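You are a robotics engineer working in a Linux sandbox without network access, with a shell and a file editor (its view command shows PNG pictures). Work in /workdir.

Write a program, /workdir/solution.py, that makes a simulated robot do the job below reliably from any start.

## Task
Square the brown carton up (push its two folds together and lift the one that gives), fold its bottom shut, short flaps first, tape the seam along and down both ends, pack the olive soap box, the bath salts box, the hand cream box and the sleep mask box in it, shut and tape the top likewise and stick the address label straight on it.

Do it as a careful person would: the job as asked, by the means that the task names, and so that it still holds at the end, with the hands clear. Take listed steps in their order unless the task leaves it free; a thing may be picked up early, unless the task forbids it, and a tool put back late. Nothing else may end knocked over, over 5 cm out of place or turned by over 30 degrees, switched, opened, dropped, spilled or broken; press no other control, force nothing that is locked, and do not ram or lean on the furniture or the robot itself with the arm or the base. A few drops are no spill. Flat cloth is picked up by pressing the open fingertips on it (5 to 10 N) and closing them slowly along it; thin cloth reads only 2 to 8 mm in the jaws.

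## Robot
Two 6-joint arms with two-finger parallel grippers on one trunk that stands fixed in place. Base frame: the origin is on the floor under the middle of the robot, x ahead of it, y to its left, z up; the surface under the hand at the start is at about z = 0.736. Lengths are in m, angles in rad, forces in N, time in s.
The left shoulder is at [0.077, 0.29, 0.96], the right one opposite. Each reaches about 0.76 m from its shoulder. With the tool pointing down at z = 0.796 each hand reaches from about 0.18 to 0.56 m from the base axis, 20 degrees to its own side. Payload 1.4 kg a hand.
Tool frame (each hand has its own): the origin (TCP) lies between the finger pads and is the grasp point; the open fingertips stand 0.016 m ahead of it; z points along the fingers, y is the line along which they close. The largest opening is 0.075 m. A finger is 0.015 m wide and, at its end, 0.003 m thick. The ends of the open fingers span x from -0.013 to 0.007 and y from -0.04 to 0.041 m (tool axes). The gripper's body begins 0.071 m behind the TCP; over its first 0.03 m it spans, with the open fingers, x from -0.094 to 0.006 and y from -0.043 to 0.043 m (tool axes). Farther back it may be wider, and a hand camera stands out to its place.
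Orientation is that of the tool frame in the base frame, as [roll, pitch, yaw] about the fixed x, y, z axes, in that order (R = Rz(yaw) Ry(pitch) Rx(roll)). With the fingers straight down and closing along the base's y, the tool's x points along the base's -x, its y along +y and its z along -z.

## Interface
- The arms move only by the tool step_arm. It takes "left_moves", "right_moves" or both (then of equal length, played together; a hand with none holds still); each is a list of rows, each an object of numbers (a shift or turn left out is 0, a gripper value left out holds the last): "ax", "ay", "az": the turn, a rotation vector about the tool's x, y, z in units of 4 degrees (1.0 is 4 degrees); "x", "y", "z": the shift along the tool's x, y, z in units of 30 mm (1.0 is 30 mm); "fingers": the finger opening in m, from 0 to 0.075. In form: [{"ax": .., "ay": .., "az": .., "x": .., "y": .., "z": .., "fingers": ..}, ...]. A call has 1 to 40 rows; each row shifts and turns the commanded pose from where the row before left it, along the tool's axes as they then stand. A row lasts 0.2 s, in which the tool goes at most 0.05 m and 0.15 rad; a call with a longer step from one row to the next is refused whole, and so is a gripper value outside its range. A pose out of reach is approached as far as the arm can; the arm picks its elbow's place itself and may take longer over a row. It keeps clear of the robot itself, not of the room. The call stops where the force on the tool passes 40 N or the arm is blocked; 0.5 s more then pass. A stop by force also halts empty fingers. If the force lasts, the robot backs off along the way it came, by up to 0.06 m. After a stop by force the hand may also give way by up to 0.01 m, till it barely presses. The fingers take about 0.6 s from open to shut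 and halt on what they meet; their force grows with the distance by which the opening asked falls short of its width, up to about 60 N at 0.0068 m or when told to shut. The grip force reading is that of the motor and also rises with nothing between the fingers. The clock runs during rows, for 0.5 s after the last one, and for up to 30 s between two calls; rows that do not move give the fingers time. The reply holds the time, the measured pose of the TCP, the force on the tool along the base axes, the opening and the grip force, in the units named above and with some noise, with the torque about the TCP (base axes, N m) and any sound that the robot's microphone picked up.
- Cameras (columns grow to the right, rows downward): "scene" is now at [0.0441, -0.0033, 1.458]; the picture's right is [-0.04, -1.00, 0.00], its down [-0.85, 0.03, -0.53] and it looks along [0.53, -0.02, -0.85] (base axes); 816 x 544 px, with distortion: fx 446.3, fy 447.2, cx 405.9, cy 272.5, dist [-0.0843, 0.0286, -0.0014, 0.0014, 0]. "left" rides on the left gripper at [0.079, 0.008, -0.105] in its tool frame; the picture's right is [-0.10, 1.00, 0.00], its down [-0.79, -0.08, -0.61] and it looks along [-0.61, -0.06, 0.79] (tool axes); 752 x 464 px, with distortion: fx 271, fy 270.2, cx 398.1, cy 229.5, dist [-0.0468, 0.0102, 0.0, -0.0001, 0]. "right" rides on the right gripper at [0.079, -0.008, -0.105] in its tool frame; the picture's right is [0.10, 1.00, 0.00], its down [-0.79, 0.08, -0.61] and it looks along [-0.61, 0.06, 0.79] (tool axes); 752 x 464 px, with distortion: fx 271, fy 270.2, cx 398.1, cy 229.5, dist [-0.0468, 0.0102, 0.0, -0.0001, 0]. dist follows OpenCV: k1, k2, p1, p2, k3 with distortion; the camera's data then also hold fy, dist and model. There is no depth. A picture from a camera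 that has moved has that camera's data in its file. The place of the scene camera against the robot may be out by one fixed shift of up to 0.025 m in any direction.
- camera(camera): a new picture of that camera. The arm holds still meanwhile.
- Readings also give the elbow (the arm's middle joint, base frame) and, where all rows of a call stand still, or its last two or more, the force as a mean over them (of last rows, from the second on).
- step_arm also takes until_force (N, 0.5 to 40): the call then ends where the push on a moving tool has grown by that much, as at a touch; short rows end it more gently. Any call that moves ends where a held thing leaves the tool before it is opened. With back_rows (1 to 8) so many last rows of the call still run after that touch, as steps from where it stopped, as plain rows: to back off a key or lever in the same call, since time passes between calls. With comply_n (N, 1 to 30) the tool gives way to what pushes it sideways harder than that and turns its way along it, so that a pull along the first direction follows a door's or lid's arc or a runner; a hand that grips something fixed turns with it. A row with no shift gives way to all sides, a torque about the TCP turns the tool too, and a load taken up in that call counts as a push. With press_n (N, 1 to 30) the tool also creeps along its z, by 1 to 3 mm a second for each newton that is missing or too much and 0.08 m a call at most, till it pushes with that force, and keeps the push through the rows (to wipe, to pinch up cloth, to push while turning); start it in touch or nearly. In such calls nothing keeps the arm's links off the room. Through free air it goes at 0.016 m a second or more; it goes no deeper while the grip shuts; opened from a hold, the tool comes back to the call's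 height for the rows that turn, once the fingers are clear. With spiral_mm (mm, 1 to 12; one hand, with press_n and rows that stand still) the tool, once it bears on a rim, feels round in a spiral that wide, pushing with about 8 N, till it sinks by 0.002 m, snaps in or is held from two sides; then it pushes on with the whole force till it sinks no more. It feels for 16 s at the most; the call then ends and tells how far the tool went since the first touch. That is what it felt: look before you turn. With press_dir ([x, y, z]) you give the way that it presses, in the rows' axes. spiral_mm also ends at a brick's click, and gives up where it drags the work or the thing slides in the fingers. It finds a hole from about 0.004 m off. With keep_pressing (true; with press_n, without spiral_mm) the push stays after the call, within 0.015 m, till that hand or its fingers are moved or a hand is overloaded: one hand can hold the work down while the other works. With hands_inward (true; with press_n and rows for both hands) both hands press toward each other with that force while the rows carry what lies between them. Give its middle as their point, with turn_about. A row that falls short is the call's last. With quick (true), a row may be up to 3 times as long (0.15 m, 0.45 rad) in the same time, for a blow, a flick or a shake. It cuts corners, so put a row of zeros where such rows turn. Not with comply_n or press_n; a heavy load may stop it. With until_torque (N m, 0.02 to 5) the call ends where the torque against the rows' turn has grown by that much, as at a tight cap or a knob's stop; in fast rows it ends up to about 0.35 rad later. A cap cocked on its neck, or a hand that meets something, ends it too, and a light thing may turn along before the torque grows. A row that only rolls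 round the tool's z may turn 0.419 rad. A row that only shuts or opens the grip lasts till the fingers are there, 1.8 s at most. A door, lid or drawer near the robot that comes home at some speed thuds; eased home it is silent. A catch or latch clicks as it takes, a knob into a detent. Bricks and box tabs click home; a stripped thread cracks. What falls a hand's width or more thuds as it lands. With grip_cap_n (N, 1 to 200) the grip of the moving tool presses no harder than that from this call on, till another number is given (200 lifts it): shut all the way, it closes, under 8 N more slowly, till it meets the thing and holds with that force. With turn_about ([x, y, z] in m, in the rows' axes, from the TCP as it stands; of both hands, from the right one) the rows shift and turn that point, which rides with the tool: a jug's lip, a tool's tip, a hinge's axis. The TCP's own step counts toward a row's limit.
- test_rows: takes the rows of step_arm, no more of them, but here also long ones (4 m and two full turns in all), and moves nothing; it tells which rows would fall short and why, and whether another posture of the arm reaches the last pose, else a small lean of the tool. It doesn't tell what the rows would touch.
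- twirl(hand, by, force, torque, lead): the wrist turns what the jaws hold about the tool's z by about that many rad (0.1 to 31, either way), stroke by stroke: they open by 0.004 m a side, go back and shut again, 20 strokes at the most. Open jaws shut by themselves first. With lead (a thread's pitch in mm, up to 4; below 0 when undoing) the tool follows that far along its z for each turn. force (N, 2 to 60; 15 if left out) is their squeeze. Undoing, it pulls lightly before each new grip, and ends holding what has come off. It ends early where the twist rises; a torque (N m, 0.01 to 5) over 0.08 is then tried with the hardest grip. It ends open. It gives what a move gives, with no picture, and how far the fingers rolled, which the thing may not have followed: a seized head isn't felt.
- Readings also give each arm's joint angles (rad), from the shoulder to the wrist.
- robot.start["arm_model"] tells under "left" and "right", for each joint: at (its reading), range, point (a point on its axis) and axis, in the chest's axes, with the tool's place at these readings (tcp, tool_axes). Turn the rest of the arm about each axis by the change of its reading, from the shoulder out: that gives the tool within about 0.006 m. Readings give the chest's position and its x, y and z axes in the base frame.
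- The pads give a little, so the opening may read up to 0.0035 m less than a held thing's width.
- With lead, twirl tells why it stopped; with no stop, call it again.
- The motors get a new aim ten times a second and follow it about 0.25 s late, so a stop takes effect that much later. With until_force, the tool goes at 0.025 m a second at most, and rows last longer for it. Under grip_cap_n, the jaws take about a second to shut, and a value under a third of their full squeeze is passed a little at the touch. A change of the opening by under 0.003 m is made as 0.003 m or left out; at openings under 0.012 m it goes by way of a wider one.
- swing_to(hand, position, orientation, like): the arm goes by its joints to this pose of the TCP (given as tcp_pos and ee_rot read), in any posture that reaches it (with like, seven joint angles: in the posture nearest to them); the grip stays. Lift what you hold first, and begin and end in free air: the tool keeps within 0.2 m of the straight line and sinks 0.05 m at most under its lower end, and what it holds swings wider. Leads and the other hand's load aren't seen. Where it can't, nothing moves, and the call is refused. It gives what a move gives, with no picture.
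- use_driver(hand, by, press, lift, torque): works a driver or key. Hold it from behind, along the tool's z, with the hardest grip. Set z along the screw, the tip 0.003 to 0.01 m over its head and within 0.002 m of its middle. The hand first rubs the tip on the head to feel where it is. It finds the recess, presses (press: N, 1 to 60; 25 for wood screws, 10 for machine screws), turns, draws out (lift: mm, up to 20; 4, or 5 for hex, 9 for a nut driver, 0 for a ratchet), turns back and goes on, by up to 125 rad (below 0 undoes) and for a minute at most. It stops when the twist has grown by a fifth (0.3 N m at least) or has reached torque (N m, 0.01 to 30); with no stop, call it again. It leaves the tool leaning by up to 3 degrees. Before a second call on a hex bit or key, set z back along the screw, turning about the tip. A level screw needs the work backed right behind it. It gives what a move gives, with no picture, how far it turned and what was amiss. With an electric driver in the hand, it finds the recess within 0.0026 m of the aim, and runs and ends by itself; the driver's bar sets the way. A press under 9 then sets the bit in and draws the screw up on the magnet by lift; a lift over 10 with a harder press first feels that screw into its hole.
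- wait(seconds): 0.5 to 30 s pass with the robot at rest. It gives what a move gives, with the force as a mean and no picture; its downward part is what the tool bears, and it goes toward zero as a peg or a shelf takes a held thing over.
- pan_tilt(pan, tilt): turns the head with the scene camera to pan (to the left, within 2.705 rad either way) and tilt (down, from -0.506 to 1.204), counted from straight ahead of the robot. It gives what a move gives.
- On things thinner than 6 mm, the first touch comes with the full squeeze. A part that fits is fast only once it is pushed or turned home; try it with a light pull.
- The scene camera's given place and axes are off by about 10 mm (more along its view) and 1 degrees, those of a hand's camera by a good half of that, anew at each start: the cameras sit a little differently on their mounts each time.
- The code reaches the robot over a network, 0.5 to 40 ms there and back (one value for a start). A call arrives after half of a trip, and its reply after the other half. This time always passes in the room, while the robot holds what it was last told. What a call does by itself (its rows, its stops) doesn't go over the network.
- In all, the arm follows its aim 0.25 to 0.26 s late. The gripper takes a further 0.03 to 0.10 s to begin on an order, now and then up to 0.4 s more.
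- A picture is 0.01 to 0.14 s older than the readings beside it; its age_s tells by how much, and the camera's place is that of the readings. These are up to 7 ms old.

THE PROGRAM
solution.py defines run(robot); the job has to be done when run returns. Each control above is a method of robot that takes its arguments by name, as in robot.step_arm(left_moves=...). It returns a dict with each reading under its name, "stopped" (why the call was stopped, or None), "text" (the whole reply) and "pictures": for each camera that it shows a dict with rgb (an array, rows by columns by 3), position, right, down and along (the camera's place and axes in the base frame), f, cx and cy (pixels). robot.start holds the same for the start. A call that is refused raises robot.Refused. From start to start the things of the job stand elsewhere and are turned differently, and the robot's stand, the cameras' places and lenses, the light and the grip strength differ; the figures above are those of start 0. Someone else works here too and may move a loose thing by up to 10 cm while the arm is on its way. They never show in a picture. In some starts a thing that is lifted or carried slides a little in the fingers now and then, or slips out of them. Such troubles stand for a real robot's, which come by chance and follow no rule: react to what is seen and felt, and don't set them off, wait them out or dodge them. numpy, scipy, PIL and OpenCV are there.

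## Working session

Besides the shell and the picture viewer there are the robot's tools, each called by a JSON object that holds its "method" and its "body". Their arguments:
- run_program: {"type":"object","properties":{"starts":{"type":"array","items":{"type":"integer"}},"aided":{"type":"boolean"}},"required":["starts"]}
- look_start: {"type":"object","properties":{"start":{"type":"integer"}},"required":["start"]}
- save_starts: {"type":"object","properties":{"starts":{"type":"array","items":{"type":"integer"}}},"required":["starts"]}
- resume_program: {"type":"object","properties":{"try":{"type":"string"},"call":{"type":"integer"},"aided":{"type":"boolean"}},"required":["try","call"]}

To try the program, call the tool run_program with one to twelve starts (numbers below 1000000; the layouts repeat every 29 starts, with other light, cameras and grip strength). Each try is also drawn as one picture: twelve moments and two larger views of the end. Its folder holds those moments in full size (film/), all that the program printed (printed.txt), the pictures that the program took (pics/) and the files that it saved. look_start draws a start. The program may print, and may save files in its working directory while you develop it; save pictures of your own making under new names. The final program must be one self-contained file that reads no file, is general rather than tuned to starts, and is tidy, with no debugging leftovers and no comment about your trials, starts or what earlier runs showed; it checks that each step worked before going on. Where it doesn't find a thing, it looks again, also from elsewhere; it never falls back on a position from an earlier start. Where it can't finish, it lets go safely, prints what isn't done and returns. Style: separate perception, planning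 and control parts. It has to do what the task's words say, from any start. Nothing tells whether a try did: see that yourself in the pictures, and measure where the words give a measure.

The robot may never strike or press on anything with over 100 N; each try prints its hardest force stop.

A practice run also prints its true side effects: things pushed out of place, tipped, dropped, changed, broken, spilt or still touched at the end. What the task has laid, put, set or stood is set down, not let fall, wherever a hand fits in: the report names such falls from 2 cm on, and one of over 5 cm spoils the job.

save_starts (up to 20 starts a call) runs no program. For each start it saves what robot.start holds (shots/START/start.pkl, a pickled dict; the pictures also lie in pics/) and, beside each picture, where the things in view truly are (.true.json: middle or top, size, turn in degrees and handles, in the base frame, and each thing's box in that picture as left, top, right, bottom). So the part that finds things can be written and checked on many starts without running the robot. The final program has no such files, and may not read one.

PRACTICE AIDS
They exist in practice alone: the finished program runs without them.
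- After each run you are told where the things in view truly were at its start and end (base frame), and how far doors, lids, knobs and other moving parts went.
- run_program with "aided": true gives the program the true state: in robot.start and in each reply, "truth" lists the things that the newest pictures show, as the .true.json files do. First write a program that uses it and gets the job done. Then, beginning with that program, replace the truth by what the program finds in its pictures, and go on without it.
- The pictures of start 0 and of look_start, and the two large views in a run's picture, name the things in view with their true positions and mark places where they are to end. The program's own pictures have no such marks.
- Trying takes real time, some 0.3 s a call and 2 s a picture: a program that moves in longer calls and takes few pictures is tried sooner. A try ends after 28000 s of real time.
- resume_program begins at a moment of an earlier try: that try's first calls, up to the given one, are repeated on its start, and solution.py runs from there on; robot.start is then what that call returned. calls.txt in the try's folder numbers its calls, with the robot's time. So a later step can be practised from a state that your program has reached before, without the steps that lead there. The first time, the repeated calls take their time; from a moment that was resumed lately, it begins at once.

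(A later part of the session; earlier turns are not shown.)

```bash
cd /workdir && cat src/10_control.py src/45_senses.py src/50_plan.py
```

```text
# ======================================================================================
# Control: moving the arms and taking pictures
# ======================================================================================

class View:
    """A picture with its camera."""

    def __init__(self, name, picture, q, give, widths):
        self.name, self.q, self.give, self.widths, self.rgb = name, q, give, widths, picture["rgb"]
        self.told = (np.array(picture["position"], float),
                     Rotation.from_matrix(np.column_stack([picture[k] for k in ("right", "down", "along")])).as_matrix())
        self.pose, self.hands, self.balls = self.told, {}, {}
        self.focal = vec(picture["f"], picture.get("fy", picture["f"]))
        self.centre = vec(picture["cx"], picture["cy"])
        self.dist = np.array(picture.get("dist", np.zeros(5)), float)

    def _distortion(self, x, y):
        k1, k2, p1, p2, k3 = self.dist
        r = np.minimum(x * x + y * y, 4.0)
        return 1 + r * (k1 + r * (k2 + r * k3)), 2 * p1 * x * y + p2 * (r + 2 * x * x), p1 * (r + 2 * y * y) + 2 * p2 * x * y

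    def project(self, points, pose=None):
        P = local(pose or self.pose, points)
        depth = np.maximum(P[..., 2], 1e-3)
        x, y = P[..., 0] / depth, P[..., 1] / depth
        gain, dx, dy = self._distortion(x, y)
        return np.stack([x * gain + dx, y * gain + dy], -1) * self.focal + self.centre

    def rays(self, pixels):
        xd, yd = np.moveaxis((np.asarray(pixels, float) - self.centre) / self.focal, -1, 0)
        x, y = xd, yd
        for _ in range(10):
            gain, dx, dy = self._distortion(x, y)
            x, y = (xd - dx) / gain, (yd - dy) / gain
        return np.stack([x, y, np.ones_like(x)], -1) @ self.pose[1].T

    def at_height(self, pixels, z):
        rays = self.rays(pixels)
        return self.pose[0] + rays * (z - self.pose[0][2]) / rays[..., 2:]


class Rig:
    """The robot, moved in true poses: makes up for the readings' errors, friction, loads and pushes."""

    ROW_SHIFT, ROW_TURN = 0.044, 0.135

    def __init__(self, robot):
        self.robot, self.reading = robot, robot.start
        self.arm = {hand: TrueArm(hand) for hand in HANDS}
        self.mount = {name: np.zeros(6) for name in HANDS + ("scene",)}
        self.home = {hand: self.read_joints(hand) for hand in HANDS}
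        self.sent = {hand: self.read_pose(hand) for hand in HANDS}
        self.aim = {hand: self.pose(hand) for hand in HANDS}
        self.lead = {hand: np.zeros(6) for hand in HANDS}
        self.trim = {hand: np.zeros(6) for hand in HANDS}
        self.load = {hand: Load() for hand in HANDS}

    def call(self, name, **arguments):
        reply = getattr(self.robot, name)(**arguments)
        if "left_tcp_pos" in reply:
            self.reading = reply
        return reply

    def read_pose(self, hand):
        return (np.array(self.reading[hand + "_tcp_pos"]),
                Rotation.from_euler("xyz", self.reading[hand + "_ee_rot"]).as_matrix())

    def read_joints(self, hand):
        coarse = np.array(self.reading[hand + "_joint angles"])[[0, 1, 3, 4, 5, 6]]
        fine = NOMINAL[hand].joints(self.read_pose(hand))
        return fine if np.abs(fine - coarse).max() < 0.02 else coarse

    def torques(self, hand):
        """What loads the motors, from how far they are off their commands."""
        return STIFFNESS * np.clip(self.read_joints(hand) - NOMINAL[hand].joints(self.sent[hand]), -0.4, 0.4)

    def joints(self, hand):
        return self.arm[hand].from_reading(self.read_joints(hand)) + GIVE * self.torques(hand)

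    def pose(self, hand):
        return self.arm[hand].forward(self.joints(hand))

    def width(self, hand):
        return self.reading[hand + "_grip_width"]

    def where(self, hand):
        """The place of the hand's working point."""
        return place(self.pose(hand), self.load[hand].point)

    def lag(self, hand):
        """Where the working point is, less where it was aimed."""
        return self.where(hand) - place(self.aim[hand], self.load[hand].point)

    def push(self, hand):
        """The force that the working point exerts, from the motors' loads."""
        arm, q, load = self.arm[hand], self.joints(hand), self.load[hand]
        torques = -self.torques(hand) - STIFFNESS * self.lead[hand] - load.weight * arm.jacobian(q, load.centre)[2]
        trust = 1 / vec(0.4, 0.6, 0.5, 0.07, 0.07, 0.07)
        return np.linalg.lstsq(arm.jacobian(q, load.point).T * trust[:, None], torques * trust, rcond=None)[0]

    def look(self, name="scene"):
        picture = self.call("camera", camera=name)["pictures"][name]
        view = View(name, picture, {hand: self.read_joints(hand) for hand in HANDS},
                    {hand: GIVE * self.torques(hand) for hand in HANDS}, {hand: self.width(hand) for hand in HANDS})
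        self.correct(view)
        return view

    def correct(self, view, hands=HANDS):
        """Give a view the true poses of its camera and of the hands."""
        for hand in hands:
            q = self.arm[hand].from_reading(view.q[hand]) + view.give[hand]
            view.hands[hand] = self.arm[hand].forward(q)
            if hands is HANDS:
                view.balls[hand] = self.arm[hand].balls(q, view.widths[hand])
        mount = self.mount[view.name]
        view.pose = compose(view.told, (mount[:3], turn(mount[3:])))
        if view.name != "scene":
            view.pose = compose(view.hands[view.name], compose(invert(NOMINAL[view.name].forward(view.q[view.name])), view.pose))

    def turn_head(self, pan, tilt):
        self.call("pan_tilt", pan=float(pan), tilt=float(tilt))

    def wait(self, seconds):
        self.call("wait", seconds=float(seconds))

    def _commands(self, hand, poses):
        """What to command for these true poses, with the lead that overcomes each joint's friction."""
        arm = self.arm[hand]
        before, lead, commands, leads = arm.joints(self.aim[hand]), self.lead[hand], [], []
        for pose in poses:
            q = arm.joints(pose)
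            friction = vec(0.005, 0.006, 0.009, 0.009, 0.007, 0.006)
            friction[1] += 0.0011 * abs(arm.gravity_torques(q)[1])
            lead = np.clip(lead + 3.0 * (q - before), -friction, friction)
            wanted = arm.to_reading(q) + lead + self.trim[hand] + arm.strain(q, self.load[hand], push_of(pose))
            wanted[2] = max(wanted[2], 0.3)
            commands.append(NOMINAL[hand].forward(np.clip(wanted, JOINT_MIN + 0.003, JOINT_MAX - 0.003)))
            leads.append(lead)
            before = q
        return commands, leads

    def anchor(self, hand):
        """Make the robot's commanded pose known again, where the hand now is."""
        self.aim[hand], self.lead[hand], self.trim[hand] = self.pose(hand), np.zeros(6), np.zeros(6)
        command = self._commands(hand, [self.aim[hand]])[0][0]
        try:
            self.call("swing_to", hand=hand, position=command[0].tolist(), like=self.reading[hand + "_joint angles"],
                      orientation=Rotation.from_matrix(command[1]).as_euler("xyz").tolist())
            self.sent[hand] = command
        except self.robot.Refused:
            self.sent[hand] = self.read_pose(hand)

    def follow(self, paths, fingers=None, hold=0, **options):
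        """Play a pose per row for each hand named."""
        count = max(len(path) for path in paths.values()) + hold
        paths = {hand: list(path) + [path[-1]] * (count - len(path)) for hand, path in paths.items()}
        plans = {hand: self._commands(hand, path) for hand, path in paths.items()}
        steps = []
        for i in range(count):
            ends = {hand: (plan[0][i - 1] if i else self.sent[hand], plan[0][i]) for hand, plan in plans.items()}
            parts = int(max(np.max(np.divide(apart(*pair), (0.049, 0.147))) for pair in ends.values())) + 1
            steps += [(i, {hand: blend(*pair, (k + 1) / parts) for hand, pair in ends.items()}) for k in range(parts)]
        for first in range(0, len(steps), 40):
            moves = {hand + "_moves": [] for hand in paths}
            for i, step in steps[first:first + 40]:
                for hand, command in step.items():
                    shift, R = compose(invert(self.sent[hand]), command)
                    row = dict(zip(("x", "y", "z", "ax", "ay", "az"), np.r_[shift / 0.03, deg(turn_of(R)) / 4].tolist()))
                    if fingers and hand in fingers:
                        row["fingers"] = float(np.clip(fingers[hand], 0.0, OPEN))
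                    moves[hand + "_moves"].append(row)
                    self.sent[hand], self.aim[hand], self.lead[hand] = command, paths[hand][i], plans[hand][1][i]
            reply = self.call("step_arm", **moves, **options)
            if reply["stopped"] or "out of reach" in reply["text"]:
                for hand in paths:
                    self.sent[hand] = self.read_pose(hand)
                    self.anchor(hand)
                raise Unfinished("an arm was stopped: %s" % (reply["stopped"] or "out of reach"))

    def move(self, step=0.03, fingers=None, hold=0, **ways):
        """Move each hand named in straight lines through its poses, the hands in step with each other."""
        ways = {hand: way if isinstance(way, list) else [way] for hand, way in ways.items()}
        legs = max(len(way) for way in ways.values())
        ways = {hand: [self.aim[hand]] + way + [way[-1]] * (legs - len(way)) for hand, way in ways.items()}
        limit = (min(step, self.ROW_SHIFT), min(5 * step, self.ROW_TURN))
        paths = {hand: [] for hand in ways}
        for i in range(legs):
            rows = 1 + int(max(max(*np.divide(apart(way[i], way[i + 1]), limit), norm(push_of(way[i]) - push_of(way[i + 1])) / 3)
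                               for way in ways.values()))
            for hand, way in ways.items():
                paths[hand] += [blend(way[i], way[i + 1], (k + 1) / rows) for k in range(rows)]
        self.follow(paths, fingers, hold)

    def sweep(self, step=0.04, fingers=None, **ways):
        """Move each hand named evenly in its joints through these joint angles: for long ways through free air."""
        limit = (min(step, self.ROW_SHIFT), min(5 * step, self.ROW_TURN))
        paths = {}
        for hand, way in ways.items():
            arm, path = self.arm[hand], [self.aim[hand]]
            for a, b in zip([arm.joints(self.aim[hand])] + way, way):
                dense = [arm.forward(a + (b - a) * t) for t in np.linspace(0, 1, 2 + int(np.abs(b - a).max() / 0.015))]
                for pose, following in zip(dense[1:], dense[2:]):
                    if np.max(np.divide(apart(path[-1], following), limit)) > 1:
                        path.append(pose)
                path += [dense[-1]] * 2
            paths[hand] = path[1:-1]
        self.follow(paths, fingers)

    def grip(self, most=200, **openings):
        """Set the fingers' openings; they squeeze with no more than `most` N."""
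        self.follow({hand: [self.aim[hand]] * (4 if most > 60 else 7) for hand in openings}, openings, grip_cap_n=most)

    def steer(self, hand):
        """In touch: trim the commands toward the aim, across the way that the hand pushes."""
        aim, push = self.aim[hand], push_of(self.aim[hand])
        wanted = shifted(aim, push * (self.lag(hand) @ push) / max(push @ push, 1e-9))
        self.trim[hand] = np.clip(self.trim[hand] + 0.7 * (self.arm[hand].joints(wanted) - self.joints(hand)), -0.25, 0.25)

    def settle(self, *hands, rounds=2, within=0.0015):
        """In free air: trim the commands until the hands are where they are aimed."""
        for _ in range(rounds):
            off = [hand for hand in hands if norm(self.lag(hand)) > within or apart(self.pose(hand), self.aim[hand])[1] > 0.012]
            if not off:
                return
            for hand in off:
                error = self.arm[hand].joints(self.aim[hand]) - self.joints(hand)
                self.trim[hand], self.lead[hand] = np.clip(self.trim[hand] + error, -0.25, 0.25), self.lead[hand] + 3 * error
            self.follow({hand: [self.aim[hand]] for hand in off})


# ======================================================================================
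# Perception: looking at the work
# ======================================================================================

CAMERAS = ("scene",) + HANDS


class Senses:
    """Takes pictures and finds in them how a thing differs from what is expected of it."""

    def __init__(self, rig):
        self.rig, self.table, self.usual = rig, None, {}

    def picture(self, view):
        picture = Picture(view, self.table.bare, self.usual.get(view.name))
        self.usual[view.name] = picture.base
        return picture

    def pictures(self, *cameras):
        return [self.picture(self.rig.look(camera)) for camera in cameras or CAMERAS]

    def lags(self, expected):
        """Where the hands are, less where they were aimed."""
        return {hand: self.rig.lag(hand) for hand in expected}

    def calibrate(self, views, flat):
        """Find the robot's errors from views of the flat carton, and give that's true pose."""
        own = [[view for view in views if view.name == hand] for hand in HANDS]
        tips = [(mine[0], pixels) for mine, pixels in zip(own, map(find_fingertips, own)) if pixels is not None]
        for reaches in ((50, 50, 35, 20, 10, 5, 3, 3), (10, 5, 3, 3)):
            sightings = [pair for pair in ((view, sight_flat_carton(view, flat, reaches)) for view in views) if pair[1]]
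            if min(sum(view.name == hand for view, _ in sightings) for hand in HANDS) < 4:
                raise Unfinished("the hands' cameras do not see the flat carton")
            flat, misfit = calibrate(self.rig, flat, sightings, tips)
            for view in views:
                self.rig.correct(view)
        self.rig.aim = {hand: self.rig.pose(hand) for hand in HANDS}
        if misfit > 6:
            raise Unfinished("the views of the flat carton do not agree")
        return flat


# ======================================================================================
# Planning: what is in the way, and ways round it
# ======================================================================================

TRUNK = [((vec(*middle), np.eye(3)), vec(*half)) for middle, half in (
    ((-0.1, 0.0, 0.6), (0.267, 0.53, 0.305)), ((-0.03, 0.0, 1.2), (0.09, 0.07, 0.3)), ((0.0, 0.0, 1.45), (0.13, 0.12, 0.12)))]


def box_gaps(boxes, centres):
    """The distance of each point from each box, below 0 inside; boxes by points."""
    middles, axes, halves = boxes
    beyond = np.abs((centres[None] - middles[:, None]) @ axes) - halves[:, None]
    return norm(np.maximum(beyond, 0), axis=2) + np.minimum(beyond.max(2), 0)


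def stacked(boxes):
    return tuple(np.array(part) for part in zip(*[(pose[0], pose[1], half) for pose, half in boxes]))


def filling(halves, radius):
    """Balls (x, y, z, radius) that fill a box round the origin."""
    axes = [np.linspace(-half, half, 1 + int(np.ceil(half / max(0.8 * radius, 0.01)))) for half in np.maximum(np.subtract(halves, radius), 0)]
    return np.array(list(itertools.product(*axes, [radius])))


def between(a, b):
    """By how much two arms' balls are farther apart than the robot's guard demands."""
    return (cdist(a[0], b[0]) - b[1] - a[1][:, None]).min() - 0.018


class Space:
    """The room that the arms have: between the table, the robot itself and the things, given as boxes."""

    def __init__(self, rig, table, boxes, **widths):
        self.arm, self.load, self.table, self.things, self.boxes = rig.arm, rig.load, table, boxes, stacked(TRUNK + boxes)
        self.columns = stacked(TRUNK + [(pose, half + UP) for pose, half in boxes])
        self.widths = {hand: max(widths.get(hand, 0.0), rig.width(hand)) for hand in HANDS}
        self.resting = {hand: self.balls(hand, rig.joints(hand)) for hand in HANDS}

    def balls(self, hand, q):
        return self.arm[hand].balls(q, self.widths[hand], self.load[hand])

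    def clearance(self, centres, radii, sideways=False):
        """The least distance of some balls to the things and the trunk."""
        return (np.minimum(self.table.clearance(centres), box_gaps(self.columns if sideways else self.boxes, centres).min(0)) - radii).min()

    def elbow_room(self, hand, centres, radii):
        """How far a hand is from its own upper arm and shoulder."""
        shoulder = self.arm[hand].shoulder
        return (cdist(centres[:-14], np.vstack([centres[-5:], shoulder, shoulder - 0.05 * UP])).min(1) - radii[:-14]).min() - 0.058

    def gap(self, hand, q):
        """The least distance of an arm to anything."""
        centres, radii = balls = self.balls(hand, q)
        return min(self.clearance(*balls), self.elbow_room(hand, *balls), (centres[:, 2] - radii).min() - self.table.height,
                   between(balls, self.resting[OTHER[hand]]))

    def route(self, hand, start, goal, margin=0.02):
        """Joint angles to pass on the way from start to goal, found by growing two random trees; None if there is none."""
        gap = partial(self.gap, hand)
        ends = [(q, min(margin, gap(q)) - 0.002) for q in (start, goal)]

        def reach(a, b):
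            """How far it is free from a toward b, as a fraction."""
            count = 1 + int(np.abs((b - a) * (1, 1, 1, 0.6, 0.5, 0.4)).max() / 0.035)
            for k in range(1, count + 1):
                q = a + (b - a) * k / count
                if gap(q) < min(margin, *(least + 0.03 * norm(q - end) for end, least in ends)):
                    return (k - 1) / count
            return 1.0

        if reach(start, goal) == 1:
            return [goal]
        rng, trees = np.random.default_rng(0), [[[start]], [[goal]]]
        low, high = JOINT_MIN + self.arm[hand].offset + 0.03, JOINT_MAX + self.arm[hand].offset - 0.03
        low[2] = 0.45
        for attempt in range(600):
            target = np.clip(rng.normal(start + (goal - start) * rng.random(), 0.25 + attempt / 300), low, high)
            for tree in trees[::1 - 2 * (attempt % 2)]:
                branch = min(tree, key=lambda branch: norm(branch[-1] - target))
                part = reach(branch[-1], target)
                if part == 0:
                    break
                target = branch[-1] + (target - branch[-1]) * part
                tree.append(branch + [target])
            if part == 1:
                stops = trees[0][-1] + trees[1][-1][-2::-1]
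                stops = [a + (b - a) * t for a, b in zip(stops, stops[1:]) for t in (0, 1 / 3, 2 / 3)] + [goal]
                way = [0]
                while way[-1] < len(stops) - 1:
                    way.append(next((k for k in range(len(stops) - 1, way[-1] + 1, -1)
                                     if reach(stops[way[-1]], stops[k]) == 1), way[-1] + 1))
                return [stops[k] for k in way[1:]]
        return None

    def viewpoints(self, hand, target, count, distances=(0.28, 0.48), margin=0.06):
        """Joint angles, as unlike each other as can be, at which a hand's camera sees a point beside its own fingers."""
        rng, good = np.random.default_rng(1), []
        eye, along, down = vec(0.079, 0.008 * SIDE[hand], -0.105), vec(-0.61, -0.06 * SIDE[hand], 0.79), vec(-0.79, 0.0, -0.61)
        for _ in range(6000):
            R = tool(rng.uniform(-130, 130), rng.uniform(-10, 60), rng.uniform(-70, 70))
            sight = R @ unit(along + rng.uniform(-0.5, -0.2) * down + rng.uniform(-0.4, 0.4) * Y)
            pose = holding(target - rng.uniform(*distances) * sight, R, eye)
            if sight[2] < -0.5 and self.arm[hand].slack(pose) > 0.12:
                q = self.arm[hand].joints(pose)
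                if self.gap(hand, q) > margin:
                    good.append(q)
                    if len(good) == 15 * count:
                        break
        chosen = good[:1]
        while len(chosen) < min(count, len(good)):
            chosen.append(good[cdist(good, chosen).min(1).argmax()])
        return chosen
```

```bash
cd /workdir && cat src/55_rehearse.py src/70_perform.py src/80_job.py
```

```text
# ======================================================================================
# Planning: rehearsing a manoeuvre to find its free choices
# ======================================================================================
# A manoeuvre is a function of an actor, `do`. It is played many times on a Rehearsal, which only notes how much room
# the arms have, and then once on a Performance, which moves the robot.

WATCH = {"left": (vec(0.25, 0.24, 1.03), tool(-55, 10)), "right": (vec(0.24, -0.47, 1.03), tool(-20, 10, -65))}
ROOMY, TIGHT = 0.012, 0.004     # the room that is aimed at, and that which will do


class Actor:
    """What a manoeuvre tells about its circumstances, and the choices that were made for it."""

    def __init__(self, chosen):
        self.chosen, self.asked, self.work = chosen, Counter(), []

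    def key(self, bounds):
        self.asked[bounds] += 1
        return bounds + (self.asked[bounds],)

    def choose(self, low, usual, high):
        """A number that the planner may pick."""
        return self.chosen.get(self.key((low, usual, high)), usual)

    def among(self, boxes):
        """Name the boxes of the work: the fingertips and loads may touch them, and the hands come close."""
        self.work = list(boxes)

    def ahead(self, manoeuvre, *arguments):
        """Name a manoeuvre that is to follow, and must be left room."""

    def mind(self, *eases):
        """Name further distances that must be kept above 0."""

    def fit_in(self, pose, balls, feet=()):
        """Name a pose of the work in which its balls must be clear of the things and its feet on the table."""


class Rehearsal(Actor):
    """Plays a manoeuvre in the mind. `seen` holds what its first looks showed; what came before them is done with."""

    def __init__(self, space, chosen, seen, memory):
        super().__init__(chosen)
        self.space, self.seen, self.memory = space, list(seen), memory
        self.free, self.eases, self.own_count = [], [], None
        self.poses, self.widths, self.loads = dict(WATCH), dict.fromkeys(HANDS, OPEN), dict.fromkeys(HANDS, Load())
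        self.among([])

    def key(self, bounds):
        key = super().key(bounds)
        self.free += [key] * (not self.seen)
        return key

    def among(self, boxes):
        self.work = stacked(list(boxes) or TRUNK)
        self.work_key = hash(b"".join(part.tobytes() for part in self.work))

    def see(self, sense, expected, *details):
        return self.seen.pop(0) if self.seen else expected

    def ahead(self, manoeuvre, *arguments):
        self.own_count, self.poses = self.own_count or len(self.eases), dict(WATCH)
        manoeuvre(self, *arguments)

    def room(self, hand, pose):
        """The room of an arm at a pose in several respects, and its balls there and at the commanded pose."""
        width, load, push = self.widths[hand], self.loads[hand], push_of(pose)
        key = hand, width, self.work_key, hash(b"".join(part.tobytes() for part in (*pose, load.balls)))
        if key not in self.memory:
            arm, held = self.space.arm[hand], len(load.balls)
            q, short = arm.inverse(pose)
            centres, radii = balls = commanded = arm.balls(q, width, load)
            if push.any():
                q = q + arm.strain(q, load, push)
                commanded = arm.balls(q, width)
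            allowed = np.full(len(radii), ROOMY - TIGHT)
            allowed[:held + 2 * len(FINGER_BALLS)] = [ROOMY] * held + 2 * [1.0 if z > -0.02 else ROOMY for z in FINGER_BALLS[:, 2]]
            gaps = (self.space.clearance(*balls), self.space.elbow_room(hand, *balls),
                    (centres[:, 2] - radii + allowed).min() - self.space.table.height, (box_gaps(self.work, centres) - radii + allowed).min())
            self.memory[key] = np.append(0.1 * arm.margins(q, short), gaps), balls, commanded
        return self.memory[key]

    def reach(self, poses, parts=1):
        """Note the least room on the way to some poses, tried at so many points."""
        eases = []
        for part in range(0 if self.seen else parts, 0, -1):
            now = {hand: pose if part == parts else blend(self.poses[hand], pose, part / parts) for hand, pose in poses.items()}
            rooms = {hand: self.room(hand, pose) for hand, pose in {**self.poses, **now}.items()}
            apartness = min(between(rooms["left"][k], rooms["right"][k]) for k in (1, 2))
            eases.append(np.concatenate([rooms[hand][0] for hand in poses] + [[apartness]]))
        self.eases += [np.min(eases, 0)] if eases else []
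        self.poses.update(poses)

    def mind(self, *eases):
        self.eases += [] if self.seen else [vec(*eases)]

    def fit_in(self, pose, balls, feet=()):
        pose = above(pose, self.space.table.height + 0.02 - pose[0][2]) if len(feet) else pose
        self.mind(self.space.clearance(place(pose, balls[:, :3]), balls[:, 3], sideways=len(feet) > 0),
                  *self.space.table.inset(place(pose, np.reshape(feet, (-1, 3)))))

    def travel(self, fingers=None, **poses):
        for hand, pose in poses.items():
            self.widths[hand] = self.widths[hand] if fingers is None else fingers
            self.reach({hand: pose})

    def rest(self, *hands):
        self.poses.update({hand: WATCH[hand] for hand in hands})

    def move(self, step, fingers=None, hold=0, steer=(), settle=(), **ways):
        self.widths.update(fingers or {})
        ways = {hand: way if isinstance(way, list) else [way] for hand, way in ways.items()}
        for leg in range(max(map(len, ways.values()))):
            poses = {hand: way[min(leg, len(way) - 1)] for hand, way in ways.items()}
            self.reach(poses, 1 + int(max(norm(pose[0] - self.poses[hand][0]) for hand, pose in poses.items()) / 0.055))

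    def grip(self, **openings):
        self.move(0.0, openings, **{hand: self.poses[hand] for hand in openings})

    def take(self, hand, thickness, load=Load(), most=200):
        self.widths[hand], self.loads[hand] = thickness, load

    def release(self, hand, by):
        self.loads[hand] = Load()
        self.grip(**{hand: min(self.widths[hand] + by, OPEN)})


class Plan:
    """A manoeuvre with the choices that give it the most room."""

    def __init__(self, space, manoeuvre):
        self.space, self.manoeuvre, self.chosen, self.seen, self.memory = space, manoeuvre, {}, [], {}

    def rehearse(self, chosen=()):
        rehearsal = Rehearsal(self.space, {**self.chosen, **dict(chosen)}, self.seen, self.memory)
        self.manoeuvre(rehearsal)
        return rehearsal

    def ease(self, with_following=True):
        """The least room in what is left to do; below 0 it fails."""
        rehearsal = self.rehearse()
        return min((eases.min() for eases in rehearsal.eases[:None if with_following else rehearsal.own_count]), default=ROOMY)

    def improve(self, attempt=0, rounds=25):
        """Improve the choices that are still open: from those so far or, after the first attempt, from random ones."""
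        keys = self.rehearse().free
        if not keys:
            return
        low, usual, high = np.array(keys)[:, :3].T

        def shortfalls(z):
            x = low + (z - 1) * (high - low)
            eases = np.concatenate(self.rehearse(zip(keys, x)).eases)
            return np.append((np.maximum(ROOMY - eases, 0) + 4 * np.maximum(TIGHT - eases, 0)) / ROOMY, (x - usual) / (high - low))

        now = 1 + np.clip((vec(*(self.chosen.get(key, key[1]) for key in keys)) - low) / (high - low), 0.01, 0.99)
        start = np.clip(now + np.random.default_rng(attempt).normal(0, 0.25 * min(attempt, 1), len(keys)), 1.01, 1.99)
        fit = least_squares(shortfalls, start, bounds=(1, 2), diff_step=0.003, ftol=0.01, xtol=0.001, max_nfev=rounds)
        if 2 * fit.cost < np.sum(shortfalls(now) ** 2):
            self.chosen.update(zip(keys, low + (fit.x - 1) * (high - low)))
        self.memory.clear()


def best_plan(space, manoeuvres, attempts=3):
    """The plan for the first of some manoeuvres that has room enough, else for that with the most."""
    plans = [Plan(space, manoeuvre) for manoeuvre in manoeuvres]
    for attempt, plan in itertools.product(range(attempts), plans):
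        if plan.ease() < ROOMY:
            plan.improve(attempt)
        if plan.ease() > TIGHT / 2:
            return plan
    return max(plans, key=Plan.ease)


# ======================================================================================
# Control: performing a planned manoeuvre
# ======================================================================================

def go(rig, table, boxes, hand, goal, fingers=None, margins=(0.025, 0.008)):
    """Bring an arm to some joint angles, round the things."""
    fingers = {} if fingers is None else {hand: fingers}
    space, start = Space(rig, table, boxes, **fingers), rig.arm[hand].joints(rig.aim[hand])
    if fingers or np.abs(goal - start).max() > 0.001:
        way = next(filter(None, (space.route(hand, start, goal, margin) for margin in margins)), None)
        if way is None:
            raise Unfinished("the %s arm has no free way" % hand)
        rig.trim[hand] = np.zeros(6)
        rig.sweep(fingers=fingers, **{hand: way})


class Performance(Actor):
    """Plays a planned manoeuvre on the robot, and plans the rest anew after each look."""

    def __init__(self, rig, senses, plan):
        super().__init__(plan.chosen)
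        self.rig, self.senses, self.plan = rig, senses, plan

    def see(self, sense, expected, *details):
        self.plan.seen.append(getattr(self.senses, sense)(expected, *details))
        if self.plan.ease() < TIGHT:
            self.plan.improve()
        if self.plan.ease(with_following=False) < -ROOMY:
            raise Unfinished("the work has moved out of reach")
        return self.plan.seen[-1]

    def go(self, hand, pose, fingers=None):
        go(self.rig, self.plan.space.table, self.plan.space.things + self.work, hand, self.rig.arm[hand].joints(pose), fingers)

    def travel(self, fingers=None, **poses):
        """Bring the hands through free air to poses, one after the other."""
        for hand, pose in poses.items():
            self.go(hand, pose, fingers)
        self.rig.settle(*poses)

    def rest(self, *hands):
        for hand in hands:
            self.go(hand, WATCH[hand])

    def move(self, step, fingers=None, hold=0, steer=(), settle=(), **ways):
        """Move in straight lines, by `step` a row. Then the hands in `steer` or `settle` make up for their lag."""
        self.rig.move(step, fingers, hold, **ways)
        for hand in ways:
            if norm(self.rig.lag(hand)) > 0.035:
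                raise Unfinished("the %s hand has slipped or is caught" % hand)
        self.rig.settle(*settle)
        for hand in steer:
            self.rig.steer(hand)

    def grip(self, **openings):
        self.rig.grip(**openings)

    def take(self, hand, thickness, load=Load(), most=200):
        """Shut a hand on something that thick."""
        self.rig.grip(most, **{hand: 0.0})
        if not max(0.4 * thickness, thickness - 0.012, 0.0002) < self.rig.width(hand) < 1.2 * thickness + 0.005:
            raise Unfinished("the %s hand has missed its grip" % hand)
        self.rig.load[hand] = load

    def release(self, hand, by):
        self.rig.load[hand], self.rig.trim[hand] = Load(), self.rig.trim[hand] * (self.rig.load[hand].weight < 2)
        self.rig.grip(**{hand: self.rig.width(hand) + by})


# ======================================================================================
# The job
# ======================================================================================

ASIDE = {"left": (vec(0.18, 0.52, 1.0), tool(55, 10)), "right": (vec(0.17, -0.55, 1.0), tool(-60, 10))}
ROUGH_TABLE_HEIGHT = 0.736


def turned(box, flip):
    return (box[0][0], box[0][1] @ rot_z(np.pi * flip)), box[1]


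class Job:
    """The steps of the job, and what is known of the things between them."""

    def __init__(self, rig, senses):
        self.rig, self.senses = rig, senses
        self.table = self.flat = self.carton = self.gun = self.gun_home = self.label = None
        self.goods, self.packed = {}, {}

    def things(self, *but):
        named = {name: [box] for name, box in self.goods.items()}
        named["carton"] = [self.carton.bounds() if self.carton else (above(self.flat, FLAT_HALF[2]), FLAT_HALF)]
        named["gun"] = within_frame(self.gun, GUN_BOXES)
        named["label"] = within_frame(self.label, [FEEDER]) + [(self.label, LABEL_HALF)]
        return [box for name, boxes in named.items() if name not in but for box in boxes]

    def plan(self, handled, *manoeuvres, attempts=3):
        return best_plan(Space(self.rig, self.table, self.things(*handled)), manoeuvres, attempts)

    def perform(self, plan):
        if plan.ease(with_following=False) < -TIGHT:
            raise Unfinished("the arms have no room for it")
        return plan.manoeuvre(Performance(self.rig, self.senses, plan))

    def rest(self, poses=WATCH):
        for hand in HANDS:
            go(self.rig, self.table, self.things(), hand, self.rig.arm[hand].joints(poses[hand]))

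    def regard(self, carton):
        self.carton = carton
        self.rest()
        self.carton = self.senses.standing(carton)

    def work_on_carton(self, manoeuvre, shift, *handled):
        """Perform a manoeuvre on the standing carton, after shifting that to a better place if need be."""
        plan = self.plan(("carton",) + handled, partial(manoeuvre, carton=self.carton), attempts=2)
        if plan.ease(with_following=False) < 0:
            better = self.plan(("carton",) + handled, partial(shift, carton=self.carton, following=manoeuvre))
            if better.ease() > plan.ease(with_following=False) + TIGHT / 2:
                self.regard(self.perform(better))
                plan = self.plan(("carton",) + handled, partial(manoeuvre, carton=self.carton))
        return self.perform(plan)

    def tour(self, hand, *stops):
        """Views by a hand's camera from some lists of joint angles."""
        views = []
        for pending in stops:
            while pending:
                goal = pending.pop(int(np.abs(pending - self.rig.joints(hand)).sum(1).argmin()))
                with suppress(Unfinished):
                    go(self.rig, self.table, [], hand, goal, margins=[0.05])
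                    views.append(self.rig.look(hand))
        go(self.rig, self.table, [], hand, self.rig.arm[hand].joints(ASIDE[hand]), margins=(0.05, 0.03))
        return views

    def survey(self):
        """Look at the table with all cameras, calibrate the robot on the flat carton, and find the things."""
        rig, senses = self.rig, self.senses
        for hand in HANDS:
            rig.anchor(hand)
        rig.sweep(fingers=dict.fromkeys(HANDS, OPEN), **{hand: [rig.arm[hand].joints(ASIDE[hand])] for hand in HANDS})
        rig.turn_head(-0.2, 1.0)
        first = [Picture(rig.look(), plan_grid(0.01, ROUGH_TABLE_HEIGHT)[25:55, 50:130].reshape(-1, 3))]
        self.table = senses.table = Table(first[0], ROUGH_TABLE_HEIGHT)
        flat = found(find_flat_carton(first[0], self.table), "flat carton")
        self.table.carve(first, [(flat, FLAT_HALF + 0.008)])
        goods = [box[0][0] for box in (find_goods(name, first, self.table) for name in GOODS) if box]
        beside = {"left": np.median(goods or [flat[0] + 0.35 * Y], 0), "right": (find_gun(first, self.table) or shifted(flat, -0.3 * Y))[0]}
        views = [first[0].view]
        for hand in HANDS:
            space = Space(rig, self.table, [])
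            views += self.tour(hand, space.viewpoints(hand, flat[0], 8), space.viewpoints(hand, beside[hand], 3, (0.3, 0.4)))
        views.append(rig.look())
        self.flat = senses.calibrate(views, flat)
        self.table = senses.table = Table(senses.picture(views[-1]), self.flat[0][2])
        pictures = [senses.picture(view) for view in views]
        self.goods = {name: found(find_goods(name, pictures, self.table), name) for name in GOODS}
        self.gun = self.gun_home = found(find_gun(pictures, self.table), "tape gun")
        self.label = found(find_label(pictures, self.table), "label")
        self.table.carve(pictures, self.things() + [(self.label, LABEL_HALF + 0.03 * UP)] + within_frame(self.gun, [GUN_ROOM]))
        self.rest()

    def move_gun(self, manoeuvre, **details):
        self.gun = self.perform(self.plan(["gun"], partial(manoeuvre, gun=self.gun, **details)))
        self.rest()
        self.gun = self.senses.gun(self.gun)

    def open_carton(self):
        plan = self.plan(["carton"], partial(open_up, flat=self.flat), attempts=1)
        for attempt in range(4):
            if plan.ease() > TIGHT / 2 * (attempt < 2):
                break
            if attempt == 0:
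                self.move_gun(clear_gun, flat=self.flat)
            else:
                self.flat = self.perform(self.plan(["carton"], partial(shift_flat, flat=self.flat)))
                self.rest()
                self.flat = self.senses.flat(self.flat)
            plan = self.plan(["carton"], partial(open_up, flat=self.flat), attempts=1 + (attempt > 0))
        self.carton = self.perform(plan)
        for rise, drop in ((0.0105, 0.004), (0.0135, 0.004), (0.012, 0.006)):
            if self.carton is None:
                self.carton = self.perform(self.plan(["carton"], partial(open_up, flat=self.flat, rise=rise, drop=drop)))

    def square(self):
        self.regard(self.perform(self.plan(["carton"], partial(stand_up, carton=self.carton))))

    def fold(self):
        tallest = max((2 * half[2] for _, half in self.packed.values()), default=0.0)
        deepest = 90 + deg(np.arcsin(min((2 * SHORT_HINGE - BOARD - tallest) / FLAP, 0.7)))
        self.regard(self.work_on_carton(partial(fold, gun=self.gun, deepest=deepest), shift_open, "gun"))

    def tape(self):
        self.regard(self.work_on_carton(partial(tape, gun=self.gun), shift_open, "gun"))

    def lay_down(self):
        self.carton = self.work_on_carton(partial(lay_down, height=self.table.height), shift_shut)
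        self.carton = self.senses.standing(self.carton)

    def set_upright(self):
        self.regard(self.perform(self.plan(["carton"], partial(set_upright, carton=self.carton, height=self.table.height))))

    def pack(self, name):
        for _ in range(3):
            box, quarter = self.goods[name], QUARTERS[len(self.packed)]
            task = dict(name=name, carton=self.carton, quarter=quarter, packed=within_frame(self.carton.pose, self.packed.values()))
            plan = self.plan(["carton", name], *(partial(pack, box=turned(box, flip), **task) for flip in (0, 1)), attempts=1)
            if plan.ease() > 0:
                break
            self.goods[name] = self.perform(self.plan(["carton", name], *(
                partial(pass_on, box=turned(box, flip), hand=hand, yaw=yaw, **task) for hand in HANDS for flip in (0, 1) for yaw in (-45, 135)), attempts=2))
            self.rest()
            self.goods[name] = self.senses.box(self.goods[name][0], name), box[1]
        pose, half = self.perform(plan)
        self.packed[name] = compose(invert(self.carton.pose), pose), half
        del self.goods[name]
        self.regard(self.carton)

    def stick_label(self):
        self.work_on_carton(partial(stick_label, label=self.label), shift_shut, "label")
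        self.regard(self.carton)

    def return_gun(self):
        self.move_gun(move_gun, goal=self.gun_home)

    def steps(self):
        return [("finding the things", self.survey), ("opening the carton", self.open_carton), ("squaring it up", self.square),
                ("laying the tape gun ready", partial(self.move_gun, turn_gun)), ("folding the bottom", self.fold), ("taping the bottom", self.tape),
                ("laying it on its side", self.lay_down), ("setting it upright", self.set_upright),
                *(("packing the " + name, partial(self.pack, name)) for name in GOODS),
                ("folding the top", self.fold), ("taping the top", self.tape),
                ("sticking the label on", self.stick_label), ("putting the tape gun back", self.return_gun)]
```

```bash
cd /workdir && cat dev/aid.py dev/mk.sh dev/tr.sh dev/dry.py dev/sub.py dev/v.py dev/dev.py
```

```text
"runs Job steps with logging; truth senses where asked"
from feas import *
class Truth(Senses):
    "answers from the truth; saves the pictures for offline work"
    USE={'flat','lying','hanging','standing','gun','gun_grip','box','label'}
    def T(s): return s.rig.robot.now
    def carton(s,e):
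        for g in (e,e.inverted()):
            c=true_carton(s.now,g);c=c.at(compose(s.G,c.pose));c=c if g is e else c.inverted()
            if c.pose[1][:,2]@e.pose[1][:,2]>0: break
        return c
    def true(s,n,e,*a):
        if n in('lying','hanging','standing'): return s.carton(e)
        if n=='flat':
            c=true_carton(s.now);p=compose(s.G,c.pose);return vec(*p[0][:2],e[0][2]),rot_z(heading(p[1][:,0]))
        if n=='gun': p=compose(s.G,tpose(s.now['red tape gun']));return vec(*p[0][:2],e[0][2]),p[1]
        if n=='label': p=compose(s.G,tpose(s.now['address label']));return p[0],p[1]@rot_z(SQUARE)
        if n=='box':
            t=s.now[a[0]];p=compose(s.G,tpose(t));y=heading(p[1][:,int(t['size'][1]>t['size'][0])]);y0=heading(e[1][:,0]);return vec(*p[0][:2],e[0][2]),rot_z(y0+wrap(y-y0,np.pi))
        if n=='gun_grip':
            g=s.now['red tape gun'];P=compose(s.rig.pose('right'),invert(e));c=local(P,place(s.G,g['centre']));d=c-local(P,place(s.G,g['handles'][0]))
            return compose(invert((c,rot_y(-np.arctan2(d[2],d[0])))),e)
def diff(a,e):
    if isinstance(a,Carton): return '%s th%.0f up%s lo%s'%(diff(a.pose,e.pose),deg(a.angle),*np.round(deg(a.flaps)).astype(int))
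    return 'd%s r%s'%(np.round(local(e,a[0])*1000).astype(int),np.round(deg(turn_of(e[1].T@a[1]))).astype(int))
def sq(t): return ' '.join(t.split()).replace('[ ','[')
def wrapsense(n):
    def f(s,e,*a):
        r=s.rig.robot;n0=r.n;s.now={};real=getattr(Senses,n,None);got=None;look=Rig.look
        def lk(rig,name='scene'): v=look(rig,name);s.now.update(v.truth);return v
        Rig.look=lk
        try:
            if real: got=real(s,e,*a)
            else:
                for c in CAMERAS: s.rig.look(c)
        except Unfinished as x:
            print('   sense',n,'failed:',x)
            if n not in s.USE: raise
        finally:
            Rig.look=look
            try: t=s.true(n,e,*a) if s.now else None
            except (KeyError,AttributeError) as x: t=None
            pickle.dump(dict(sense=n,expected=e,details=a,true=t,got=got,views=(n0+1,r.n),usual=s.usual),open('sense_%04d.pkl'%r.n,'wb'))
        out=t if n in s.USE and t is not None else got if got is not None else e
        print(sq('#%d %s %s'%(r.n,n,diff(out,e))+(' ERR '+err(got,t) if got is not None and t is not None else '')))
        return out
    setattr(Truth,n,f)
def err(g,t): return diff(Carton(g.pose,g.angle-t.angle,g.flaps-t.flaps),t) if isinstance(g,Carton) else diff(g,t)
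for n in list(Truth.USE): wrapsense(n)
_perf=Job.perform
def perform(s,p):
    r=result(p);r=r.pose if isinstance(r,Carton) else r[0] if isinstance(r[0],tuple) else r
    print('>',p.manoeuvre.func.__name__,xy(r),worst(p) if p.ease()<.003 else '');return _perf(s,p)
Job.perform=perform
_call=Rig.call
def call(s,name,**kw):
    "trace of each move to trace.txt"
    r=_call(s,name,**kw)
    if name=='step_arm':
        import traceback
        w=next(('%s:%d'%(fr.name,fr.lineno) for fr in traceback.extract_stack()[::-1] if ('60_moves' in fr.filename or '80_job' in fr.filename) and fr.name!='roll'),'')
        T=s.robot.now;t=''
        try: c=true_carton(T);t='C%s y%.0f z%s th%.0f %s'%(np.round(c.pose[0]*1000).astype(int),deg(heading(c.pose[1][:,0])),np.round(c.pose[1][:,2],2),deg(c.angle),np.round(deg(c.flaps)).astype(int).ravel())
        except Exception: c=None
        with open('trace.txt','a') as f: print(sq('#%d %s %s %s'%(s.robot.n,w,' '.join('%s lag%s P%s w%.1f'%(h[0],np.round(s.lag(h)*1000).astype(int),np.round(s.push(h)).astype(int),s.width(h)*1000) for h in HANDS if h+'_moves' in kw),t)),file=f)
        with open('trace.pkl','ab') as f: pickle.dump(dict(n=s.robot.n,where=w,T=T,aim=dict(s.aim),pose={h:s.pose(h) for h in HANDS},w={h:s.width(h) for h in HANDS},load=dict(s.load),text=r['text'],t=r.get('t')),f)
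    return r
Rig.call=call
def save(J,i):
    r=J.rig.robot;J.rig.robot=None;J.rig.reading={k:v for k,v in J.rig.reading.items() if k!='pictures'}
    pickle.dump((J,r.n,r.T),open('job_%d.pkl'%i,'wb'));J.rig.robot=r;print('== step',i,'at call',r.n,'t %.0f cpu %.0f'%(J.rig.reading['t'],time.process_time()))
def load(robot,run,i):
    J,robot.n,T=pickle.load(open(rundir(run)+'/job_%d.pkl'%i,'rb'));J.rig.robot=robot;robot.T={**T,**robot.T};return J
def steps(robot,last=99,run=None,first=0,skip=()):
    if run: J=load(robot,run,first)
    else: rig=Rig(robot);J=Job(rig,Truth(rig))
    for i,(n,f) in list(enumerate(J.steps()))[first:last+1]:
        if i in skip: continue
        try: f()
        except Unfinished:
            for c in CAMERAS: J.rig.look(c)
            raise
        if i==0 and robot.T:
            from data import gauge
            J.senses.G=gauge(J.flat,robot.T)
        save(J,i+1)
    return J
def quick(robot):
    "a Job as after the survey, from the stored world of this start (0..28)"
    from data import gauge,raw
    s=int(os.getcwd().split('start')[-1]);r0,f,B,g,l,tb,bases=world(s);rig=Rig(robot);rig.arm,rig.mount=r0.arm,r0.mount
    for h in HANDS: rig.anchor(h)
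    rig.turn_head(-0.2,1.0)
    J=Job(rig,Truth(rig));J.table,J.flat,J.goods,J.gun,J.gun_home,J.label=tb,f,B,g,g,l;J.senses.table=tb;J.senses.G=gauge(f,raw(s)[3]);J.senses.usual=bases if isinstance(bases,dict) else {}
    J.rest();return J
#!/bin/bash
{ echo "import sys; sys.path.insert(0,'/workdir/dev')"; echo "from aid import *"; cat; cat <<'X'
def run(robot):
    try: exp(Spy(robot))
    except Unfinished as e: print("UNFINISHED",e)
    finally: robot.pan_tilt(pan=2.6,tilt=-0.5)
X
} > /workdir/solution.py
#!/bin/bash
# tr.sh run from to
awk -F'[# ]' -v a=$2 -v b=$3 '$2>=a&&$2<=b' /workdir/runs/$1*/trace.txt | sed 's/ z\[-\?[01]\..*th/ th/; s/\[0 0 0 0 0 0 0 0\]//; s/ lag//g' | cut -c1-170
"kinematic dry run of the whole job: dry.py starts [first last]"
from feas import *
class FakeRig(Rig):
    def joints(s,h): return s.arm[h].joints(s.aim[h])
    def width(s,h): return s.w[h]
    def settle(s,*a,**k): s.t+=.7*bool(a)
    def steer(s,h): pass
    def follow(s,paths,fingers=None,hold=0,**k):
        s.t+=.5+.2*(hold+max(map(len,paths.values())))
        for h,p in paths.items(): s.aim[h]=p[-1]
        s.w.update(fingers or {})
class Echo:
    def __getattr__(s,n): return lambda e,*a:e
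def take(s,hand,thickness,load=Load(),most=200): s.rig.w[hand]=thickness;s.rig.load[hand]=load
Performance.take=take
LOG=[]
_plan=Job.plan
def plan(s,handled,*ms,**k):
    t=time.process_time();p=_plan(s,handled,*ms,**k);p.t=time.process_time()-t
    return p
Job.plan=plan
_perf=Job.perform;DONE=[]
def perform(s,p):
    if p.ease()<.001 or VERB:
        r=result(p);r=r.pose if isinstance(r,Carton) else r[0] if isinstance(r[0],tuple) else r
        LOG.append('%s%s %s [%.0fs]'%(p.manoeuvre.func.__name__,xy(r),worst(p),p.t))
    DONE.append(p.manoeuvre.func.__name__);return _perf(s,p)
Job.perform=perform
VERB='-v' in sys.argv
def job(s):
    rig,f,B,g,l,tb=W(s);rig.__class__=FakeRig;rig.t=0;rig.w=dict.fromkeys(HANDS,OPEN)
    J=Job(rig,Echo());J.table,J.flat,J.goods,J.gun,J.gun_home,J.label=tb,f,B,g,g,l;return J
def one(s):
    LOG.clear();DONE.clear();t=time.process_time();J=job(s);J.rest();end='ok'
    a,b=[int(x) for x in sys.argv[2:4]] if len(sys.argv)>3 else (1,99)
    if a>1: J.__dict__.update(pickle.load(open('/workdir/tmp/dry%d_%d.pkl'%(s,a),'rb')))
    try:
        for i,(n,f) in list(enumerate(J.steps()))[a:b+1]:
            f();pickle.dump({k:v for k,v in J.__dict__.items() if k!='senses'},open('/workdir/tmp/dry%d_%d.pkl'%(s,i+1),'wb'))
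    except Unfinished as e: end='FAIL %d %s: %s'%(i,n,e)
    print('%d %s sim %.0f cpu %.0f %s'%(s,end,J.rig.t,time.process_time()-t,' '.join('%s*%d'%(k,DONE.count(k)) for k in('clear_gun','shift_flat','shift_open','shift_shut','pass_on') if k in DONE))+''.join('\n    '+l for l in LOG),flush=True)
if __name__=='__main__': pmap(one,eval(sys.argv[1]))
def sub(f,a,b):
    import glob
    f=glob.glob('/workdir/src/%s*'%f)[0] if '/' not in f else f
    s=open(f).read();assert a in s,(f,a);open(f,'w').write(s.replace(a,b))
def between(f,a,b,new):
    import glob
    f=glob.glob('/workdir/src/%s*'%f)[0] if '/' not in f else f
    s=open(f).read();i=s.index(a);j=s.index(b,i+1) if b else len(s);open(f,'w').write(s[:i]+new+s[j:])
from dev import *
import argparse
ap=argparse.ArgumentParser();ap.add_argument('run',nargs='?');ap.add_argument('-s',default=':');ap.add_argument('-c',type=int,default=4);ap.add_argument('-z',type=float,default=1);ap.add_argument('--hz',type=float);ap.add_argument('--crop',default='250,60,750,440');ap.add_argument('--hcrop');ap.add_argument('-n');ap.add_argument('-k');ap.add_argument('--noflip',action='store_true')
a=ap.parse_args()
run=a.run or sorted(os.listdir('/workdir/runs'))[-1]
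fs=sorted(glob.glob(rundir(run)+'/view_*.pkl'))
if a.k: fs=[f for f in fs if any((lambda r:int(r[0])<=int(f[-8:-4])<=int(r[-1]))(k.split('-')) for k in a.k.split(','))]
V=[loadview(f) for f in fs]
if a.n: V=[v for v in V if v.name in a.n.split(',')]
V=eval('V[%s]'%a.s);ims=[]
for v in V:
    im=bgr(v);cr=a.crop if v.name=='scene' else a.hcrop;z=a.z if v.name=='scene' else (a.hz or a.z*(1 if a.hcrop else .665))
    if cr: x0,y0,x1,y1=map(int,cr.split(','));im=im[y0:y1,x0:x1]
    if v.name!='scene' and not a.noflip: im=im[::-1,::-1]
    ims.append(cv2.resize(im,None,fx=z,fy=z,interpolation=cv2.INTER_CUBIC if z>1 else cv2.INTER_AREA))
mont(ims,'/workdir/tmp/m0.png',min(a.c,len(ims)),1,[v.n for v in V])
import os;os.environ['OPENBLAS_NUM_THREADS']='1'
"dev helpers: all of src plus logging, truth, snapshots"
import sys,pickle,os,glob,types
sys.path.insert(0,'/workdir/dev');sys.path.insert(0,'/workdir/tmp')
_m=types.ModuleType('sol');sys.modules['sol']=_m
for _f in sorted(glob.glob('/workdir/src/*.py')): exec(compile(open(_f).read(),_f,'exec'),_m.__dict__)
from sol import *
import sol
from mont import mont
np.set_printoptions(precision=4,suppress=True,linewidth=190)
class Spy:
    def __init__(s,robot): s.robot=robot;s.start=robot.start;s.Refused=robot.Refused;s.n=0;s.T={};s.now={};s.note(robot.start)
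    def note(s,r):
        s.now={t['name']:t for t in r.get('truth') or []};s.T.update(s.now)
    def __getattr__(s,name):
        def f(**kw):
            s.n+=1;r=getattr(s.robot,name)(**kw);s.note(r)
            ex=[l for l in r['text'].split('\n') if not l.startswith(('t:','left_','right_','chest','head','taken','stops so far')) and 'joints allow' not in l]
            if ex: print('  #%d'%s.n,' | '.join(ex)[:300])
            return r
        return f
_look=Rig.look
def look(s,name='scene'):
    v=_look(s,name);v.truth=dict(s.robot.now);v.n=s.robot.n;v.aim=dict(s.aim)
    d=dict(v.__dict__);pickle.dump(d,open('view_%04d.pkl'%s.robot.n,'wb'));return v
Rig.look=look
def show(rig,*hands,tag=''):
    print('#%d %s'%(rig.robot.n,tag),' | '.join('%s %s lag%s a%s P%s w%.1f'%(h[0],np.round(rig.where(h),3),np.round(rig.lag(h)*1000).astype(int),np.round(deg(turn_of(rig.pose(h)[1]@rig.aim[h][1].T))).astype(int),np.round(rig.push(h)).astype(int),rig.width(h)*1000) for h in hands or HANDS))
def state(rig,cam='scene',extra=()):
    T=rig.look(cam).truth if cam else rig.robot.now
    c=T.get('brown carton',{})
    print('   #%d CARTON'%rig.robot.n,c.get('centre'),c.get('yaw'),c.get('tilt'),' '.join('%s=%g'%(''.join(w[0] for w in k.split()[2:]),v['now']) for k,v in sorted(T.items()) if 'now' in v and abs(v['now'])>.5),*[(k,T[k]['centre'],T[k]['yaw'],T[k]['tilt']) for k in extra if k in T])
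    return T
def snap(rig,name,obj=None):
    r=rig.robot;rig.robot=None;rd=rig.reading;rig.reading={k:v for k,v in rd.items() if k!='pictures'}
    pickle.dump((rig,obj,r.n,r.T),open('snap_%s.pkl'%name,'wb'));rig.robot=r;print('SNAP',name,'call',r.n)
def rundir(run): return glob.glob('/workdir/runs/%s*'%run)[0]
def restore(robot,run,name):
    rig,obj,n,T=pickle.load(open(rundir(run)+'/snap_%s.pkl'%name,'rb'));rig.robot=robot;robot.n=n;rig.load={h:l if isinstance(l,Load) else Load() for h,l in rig.load.items()};robot.T={**T,**robot.T};return rig,obj
def loadview(f):
    v=View.__new__(View);v.__dict__.update(pickle.load(open(f,'rb')));return v
def views(run): return [loadview(f) for f in sorted(glob.glob(rundir(run)+'/view_*.pkl'))]
def view(run,n): return loadview(rundir(run)+'/view_%04d.pkl'%n)
def bgr(v,g=.75): return (255*(v.rgb[:,:,::-1]/255.)**g).astype(np.uint8).copy()
def out(im): cv2.imwrite('/workdir/tmp/m0.png',im)
def true_flat(T):
    c=T['brown carton inside'];R=rot_z(rad(c['yaw']));p=np.array(c['top'])+R@[.08,.0443,0];p[2]=c['top'][2]-.084;return p,R
def tpose(t): return vec(*t['centre']),rot_z(rad(t['yaw']))
WN=['front','right','back','left']
def true_carton(T,guess=None,quiet=True):
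    "Carton (UPPER = named bottom) from the truth entries"
    ang=[rad(T['brown carton %s wall'%n]['now']) if n!='back' else np.pi-rad(T['brown carton back wall']['now']) for n in WN[1:] if 'brown carton %s wall'%n in T]
    c=Carton((np.zeros(3),np.eye(3)),ang[0] if ang else (guess.angle if guess else SQUARE),None if guess is None else guess.flaps);A=[];B=[]
    names=['brown carton']+['brown carton %s wall'%n for n in WN[1:]]+['brown carton %s %s flap'%(n,e) for e in('bottom','top') for n in WN]
    for i,n in enumerate(names[4:]):
        if n in T: c.flaps[i//4,i%4]=rad(T[n]['now'])
    def fit():
        A=[];B=[]
        for i,(n,p) in enumerate(zip(names,c.panels())):
            if n in T:
                A.append(p[0][0]);B.append(T[n]['centre'])
                if i>=4: A.append(c.flap(i%4,i//4-1)[0]);B.append(T[n]['pivot'])
        A=np.array(A);B=np.array(B)
        if len(A)<3: return None,None
        R=Rotation.align_vectors(B-B.mean(0),A-A.mean(0))[0].as_matrix();P=(B.mean(0)-R@A.mean(0),R)
        return P,place(P,A)-B
    P,e=fit()
    if P is None: return guess
    if not ang:
        def f(x): c.angle=x[0];return fit()[1].ravel()
        f(least_squares(f,[c.angle]).x);P,e=fit()
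    if not quiet: print('truth fit',np.round(e*1000,1).tolist())
    c.pose=P;return c
def cstate(rig,cam='scene',guess=None,tag=''):
    T=rig.look(cam).truth if cam else rig.robot.now
    c=true_carton(T,guess)
    if c is None: print('   no carton');return
    fl=[' '.join('%d'%round(T['brown carton %s %s flap'%(n,e)]['now']) if 'brown carton %s %s flap'%(n,e) in T else '?' for n in WN) for e in('bottom','top')]
    print('   #%d %s C%s yaw%.0f z%s th%.1f bot[%s] top[%s]'%(rig.robot.n,tag,np.round(c.pose[0],3),deg(heading(c.pose[1][:,0])),np.round(c.pose[1][:,2],2),deg(c.angle),*fl))
    return c
def trace(run):
    f=open(rundir(run)+'/trace.pkl','rb');o=[]
    try:
        while 1:o.append(pickle.load(f))
    except EOFError: return o
```

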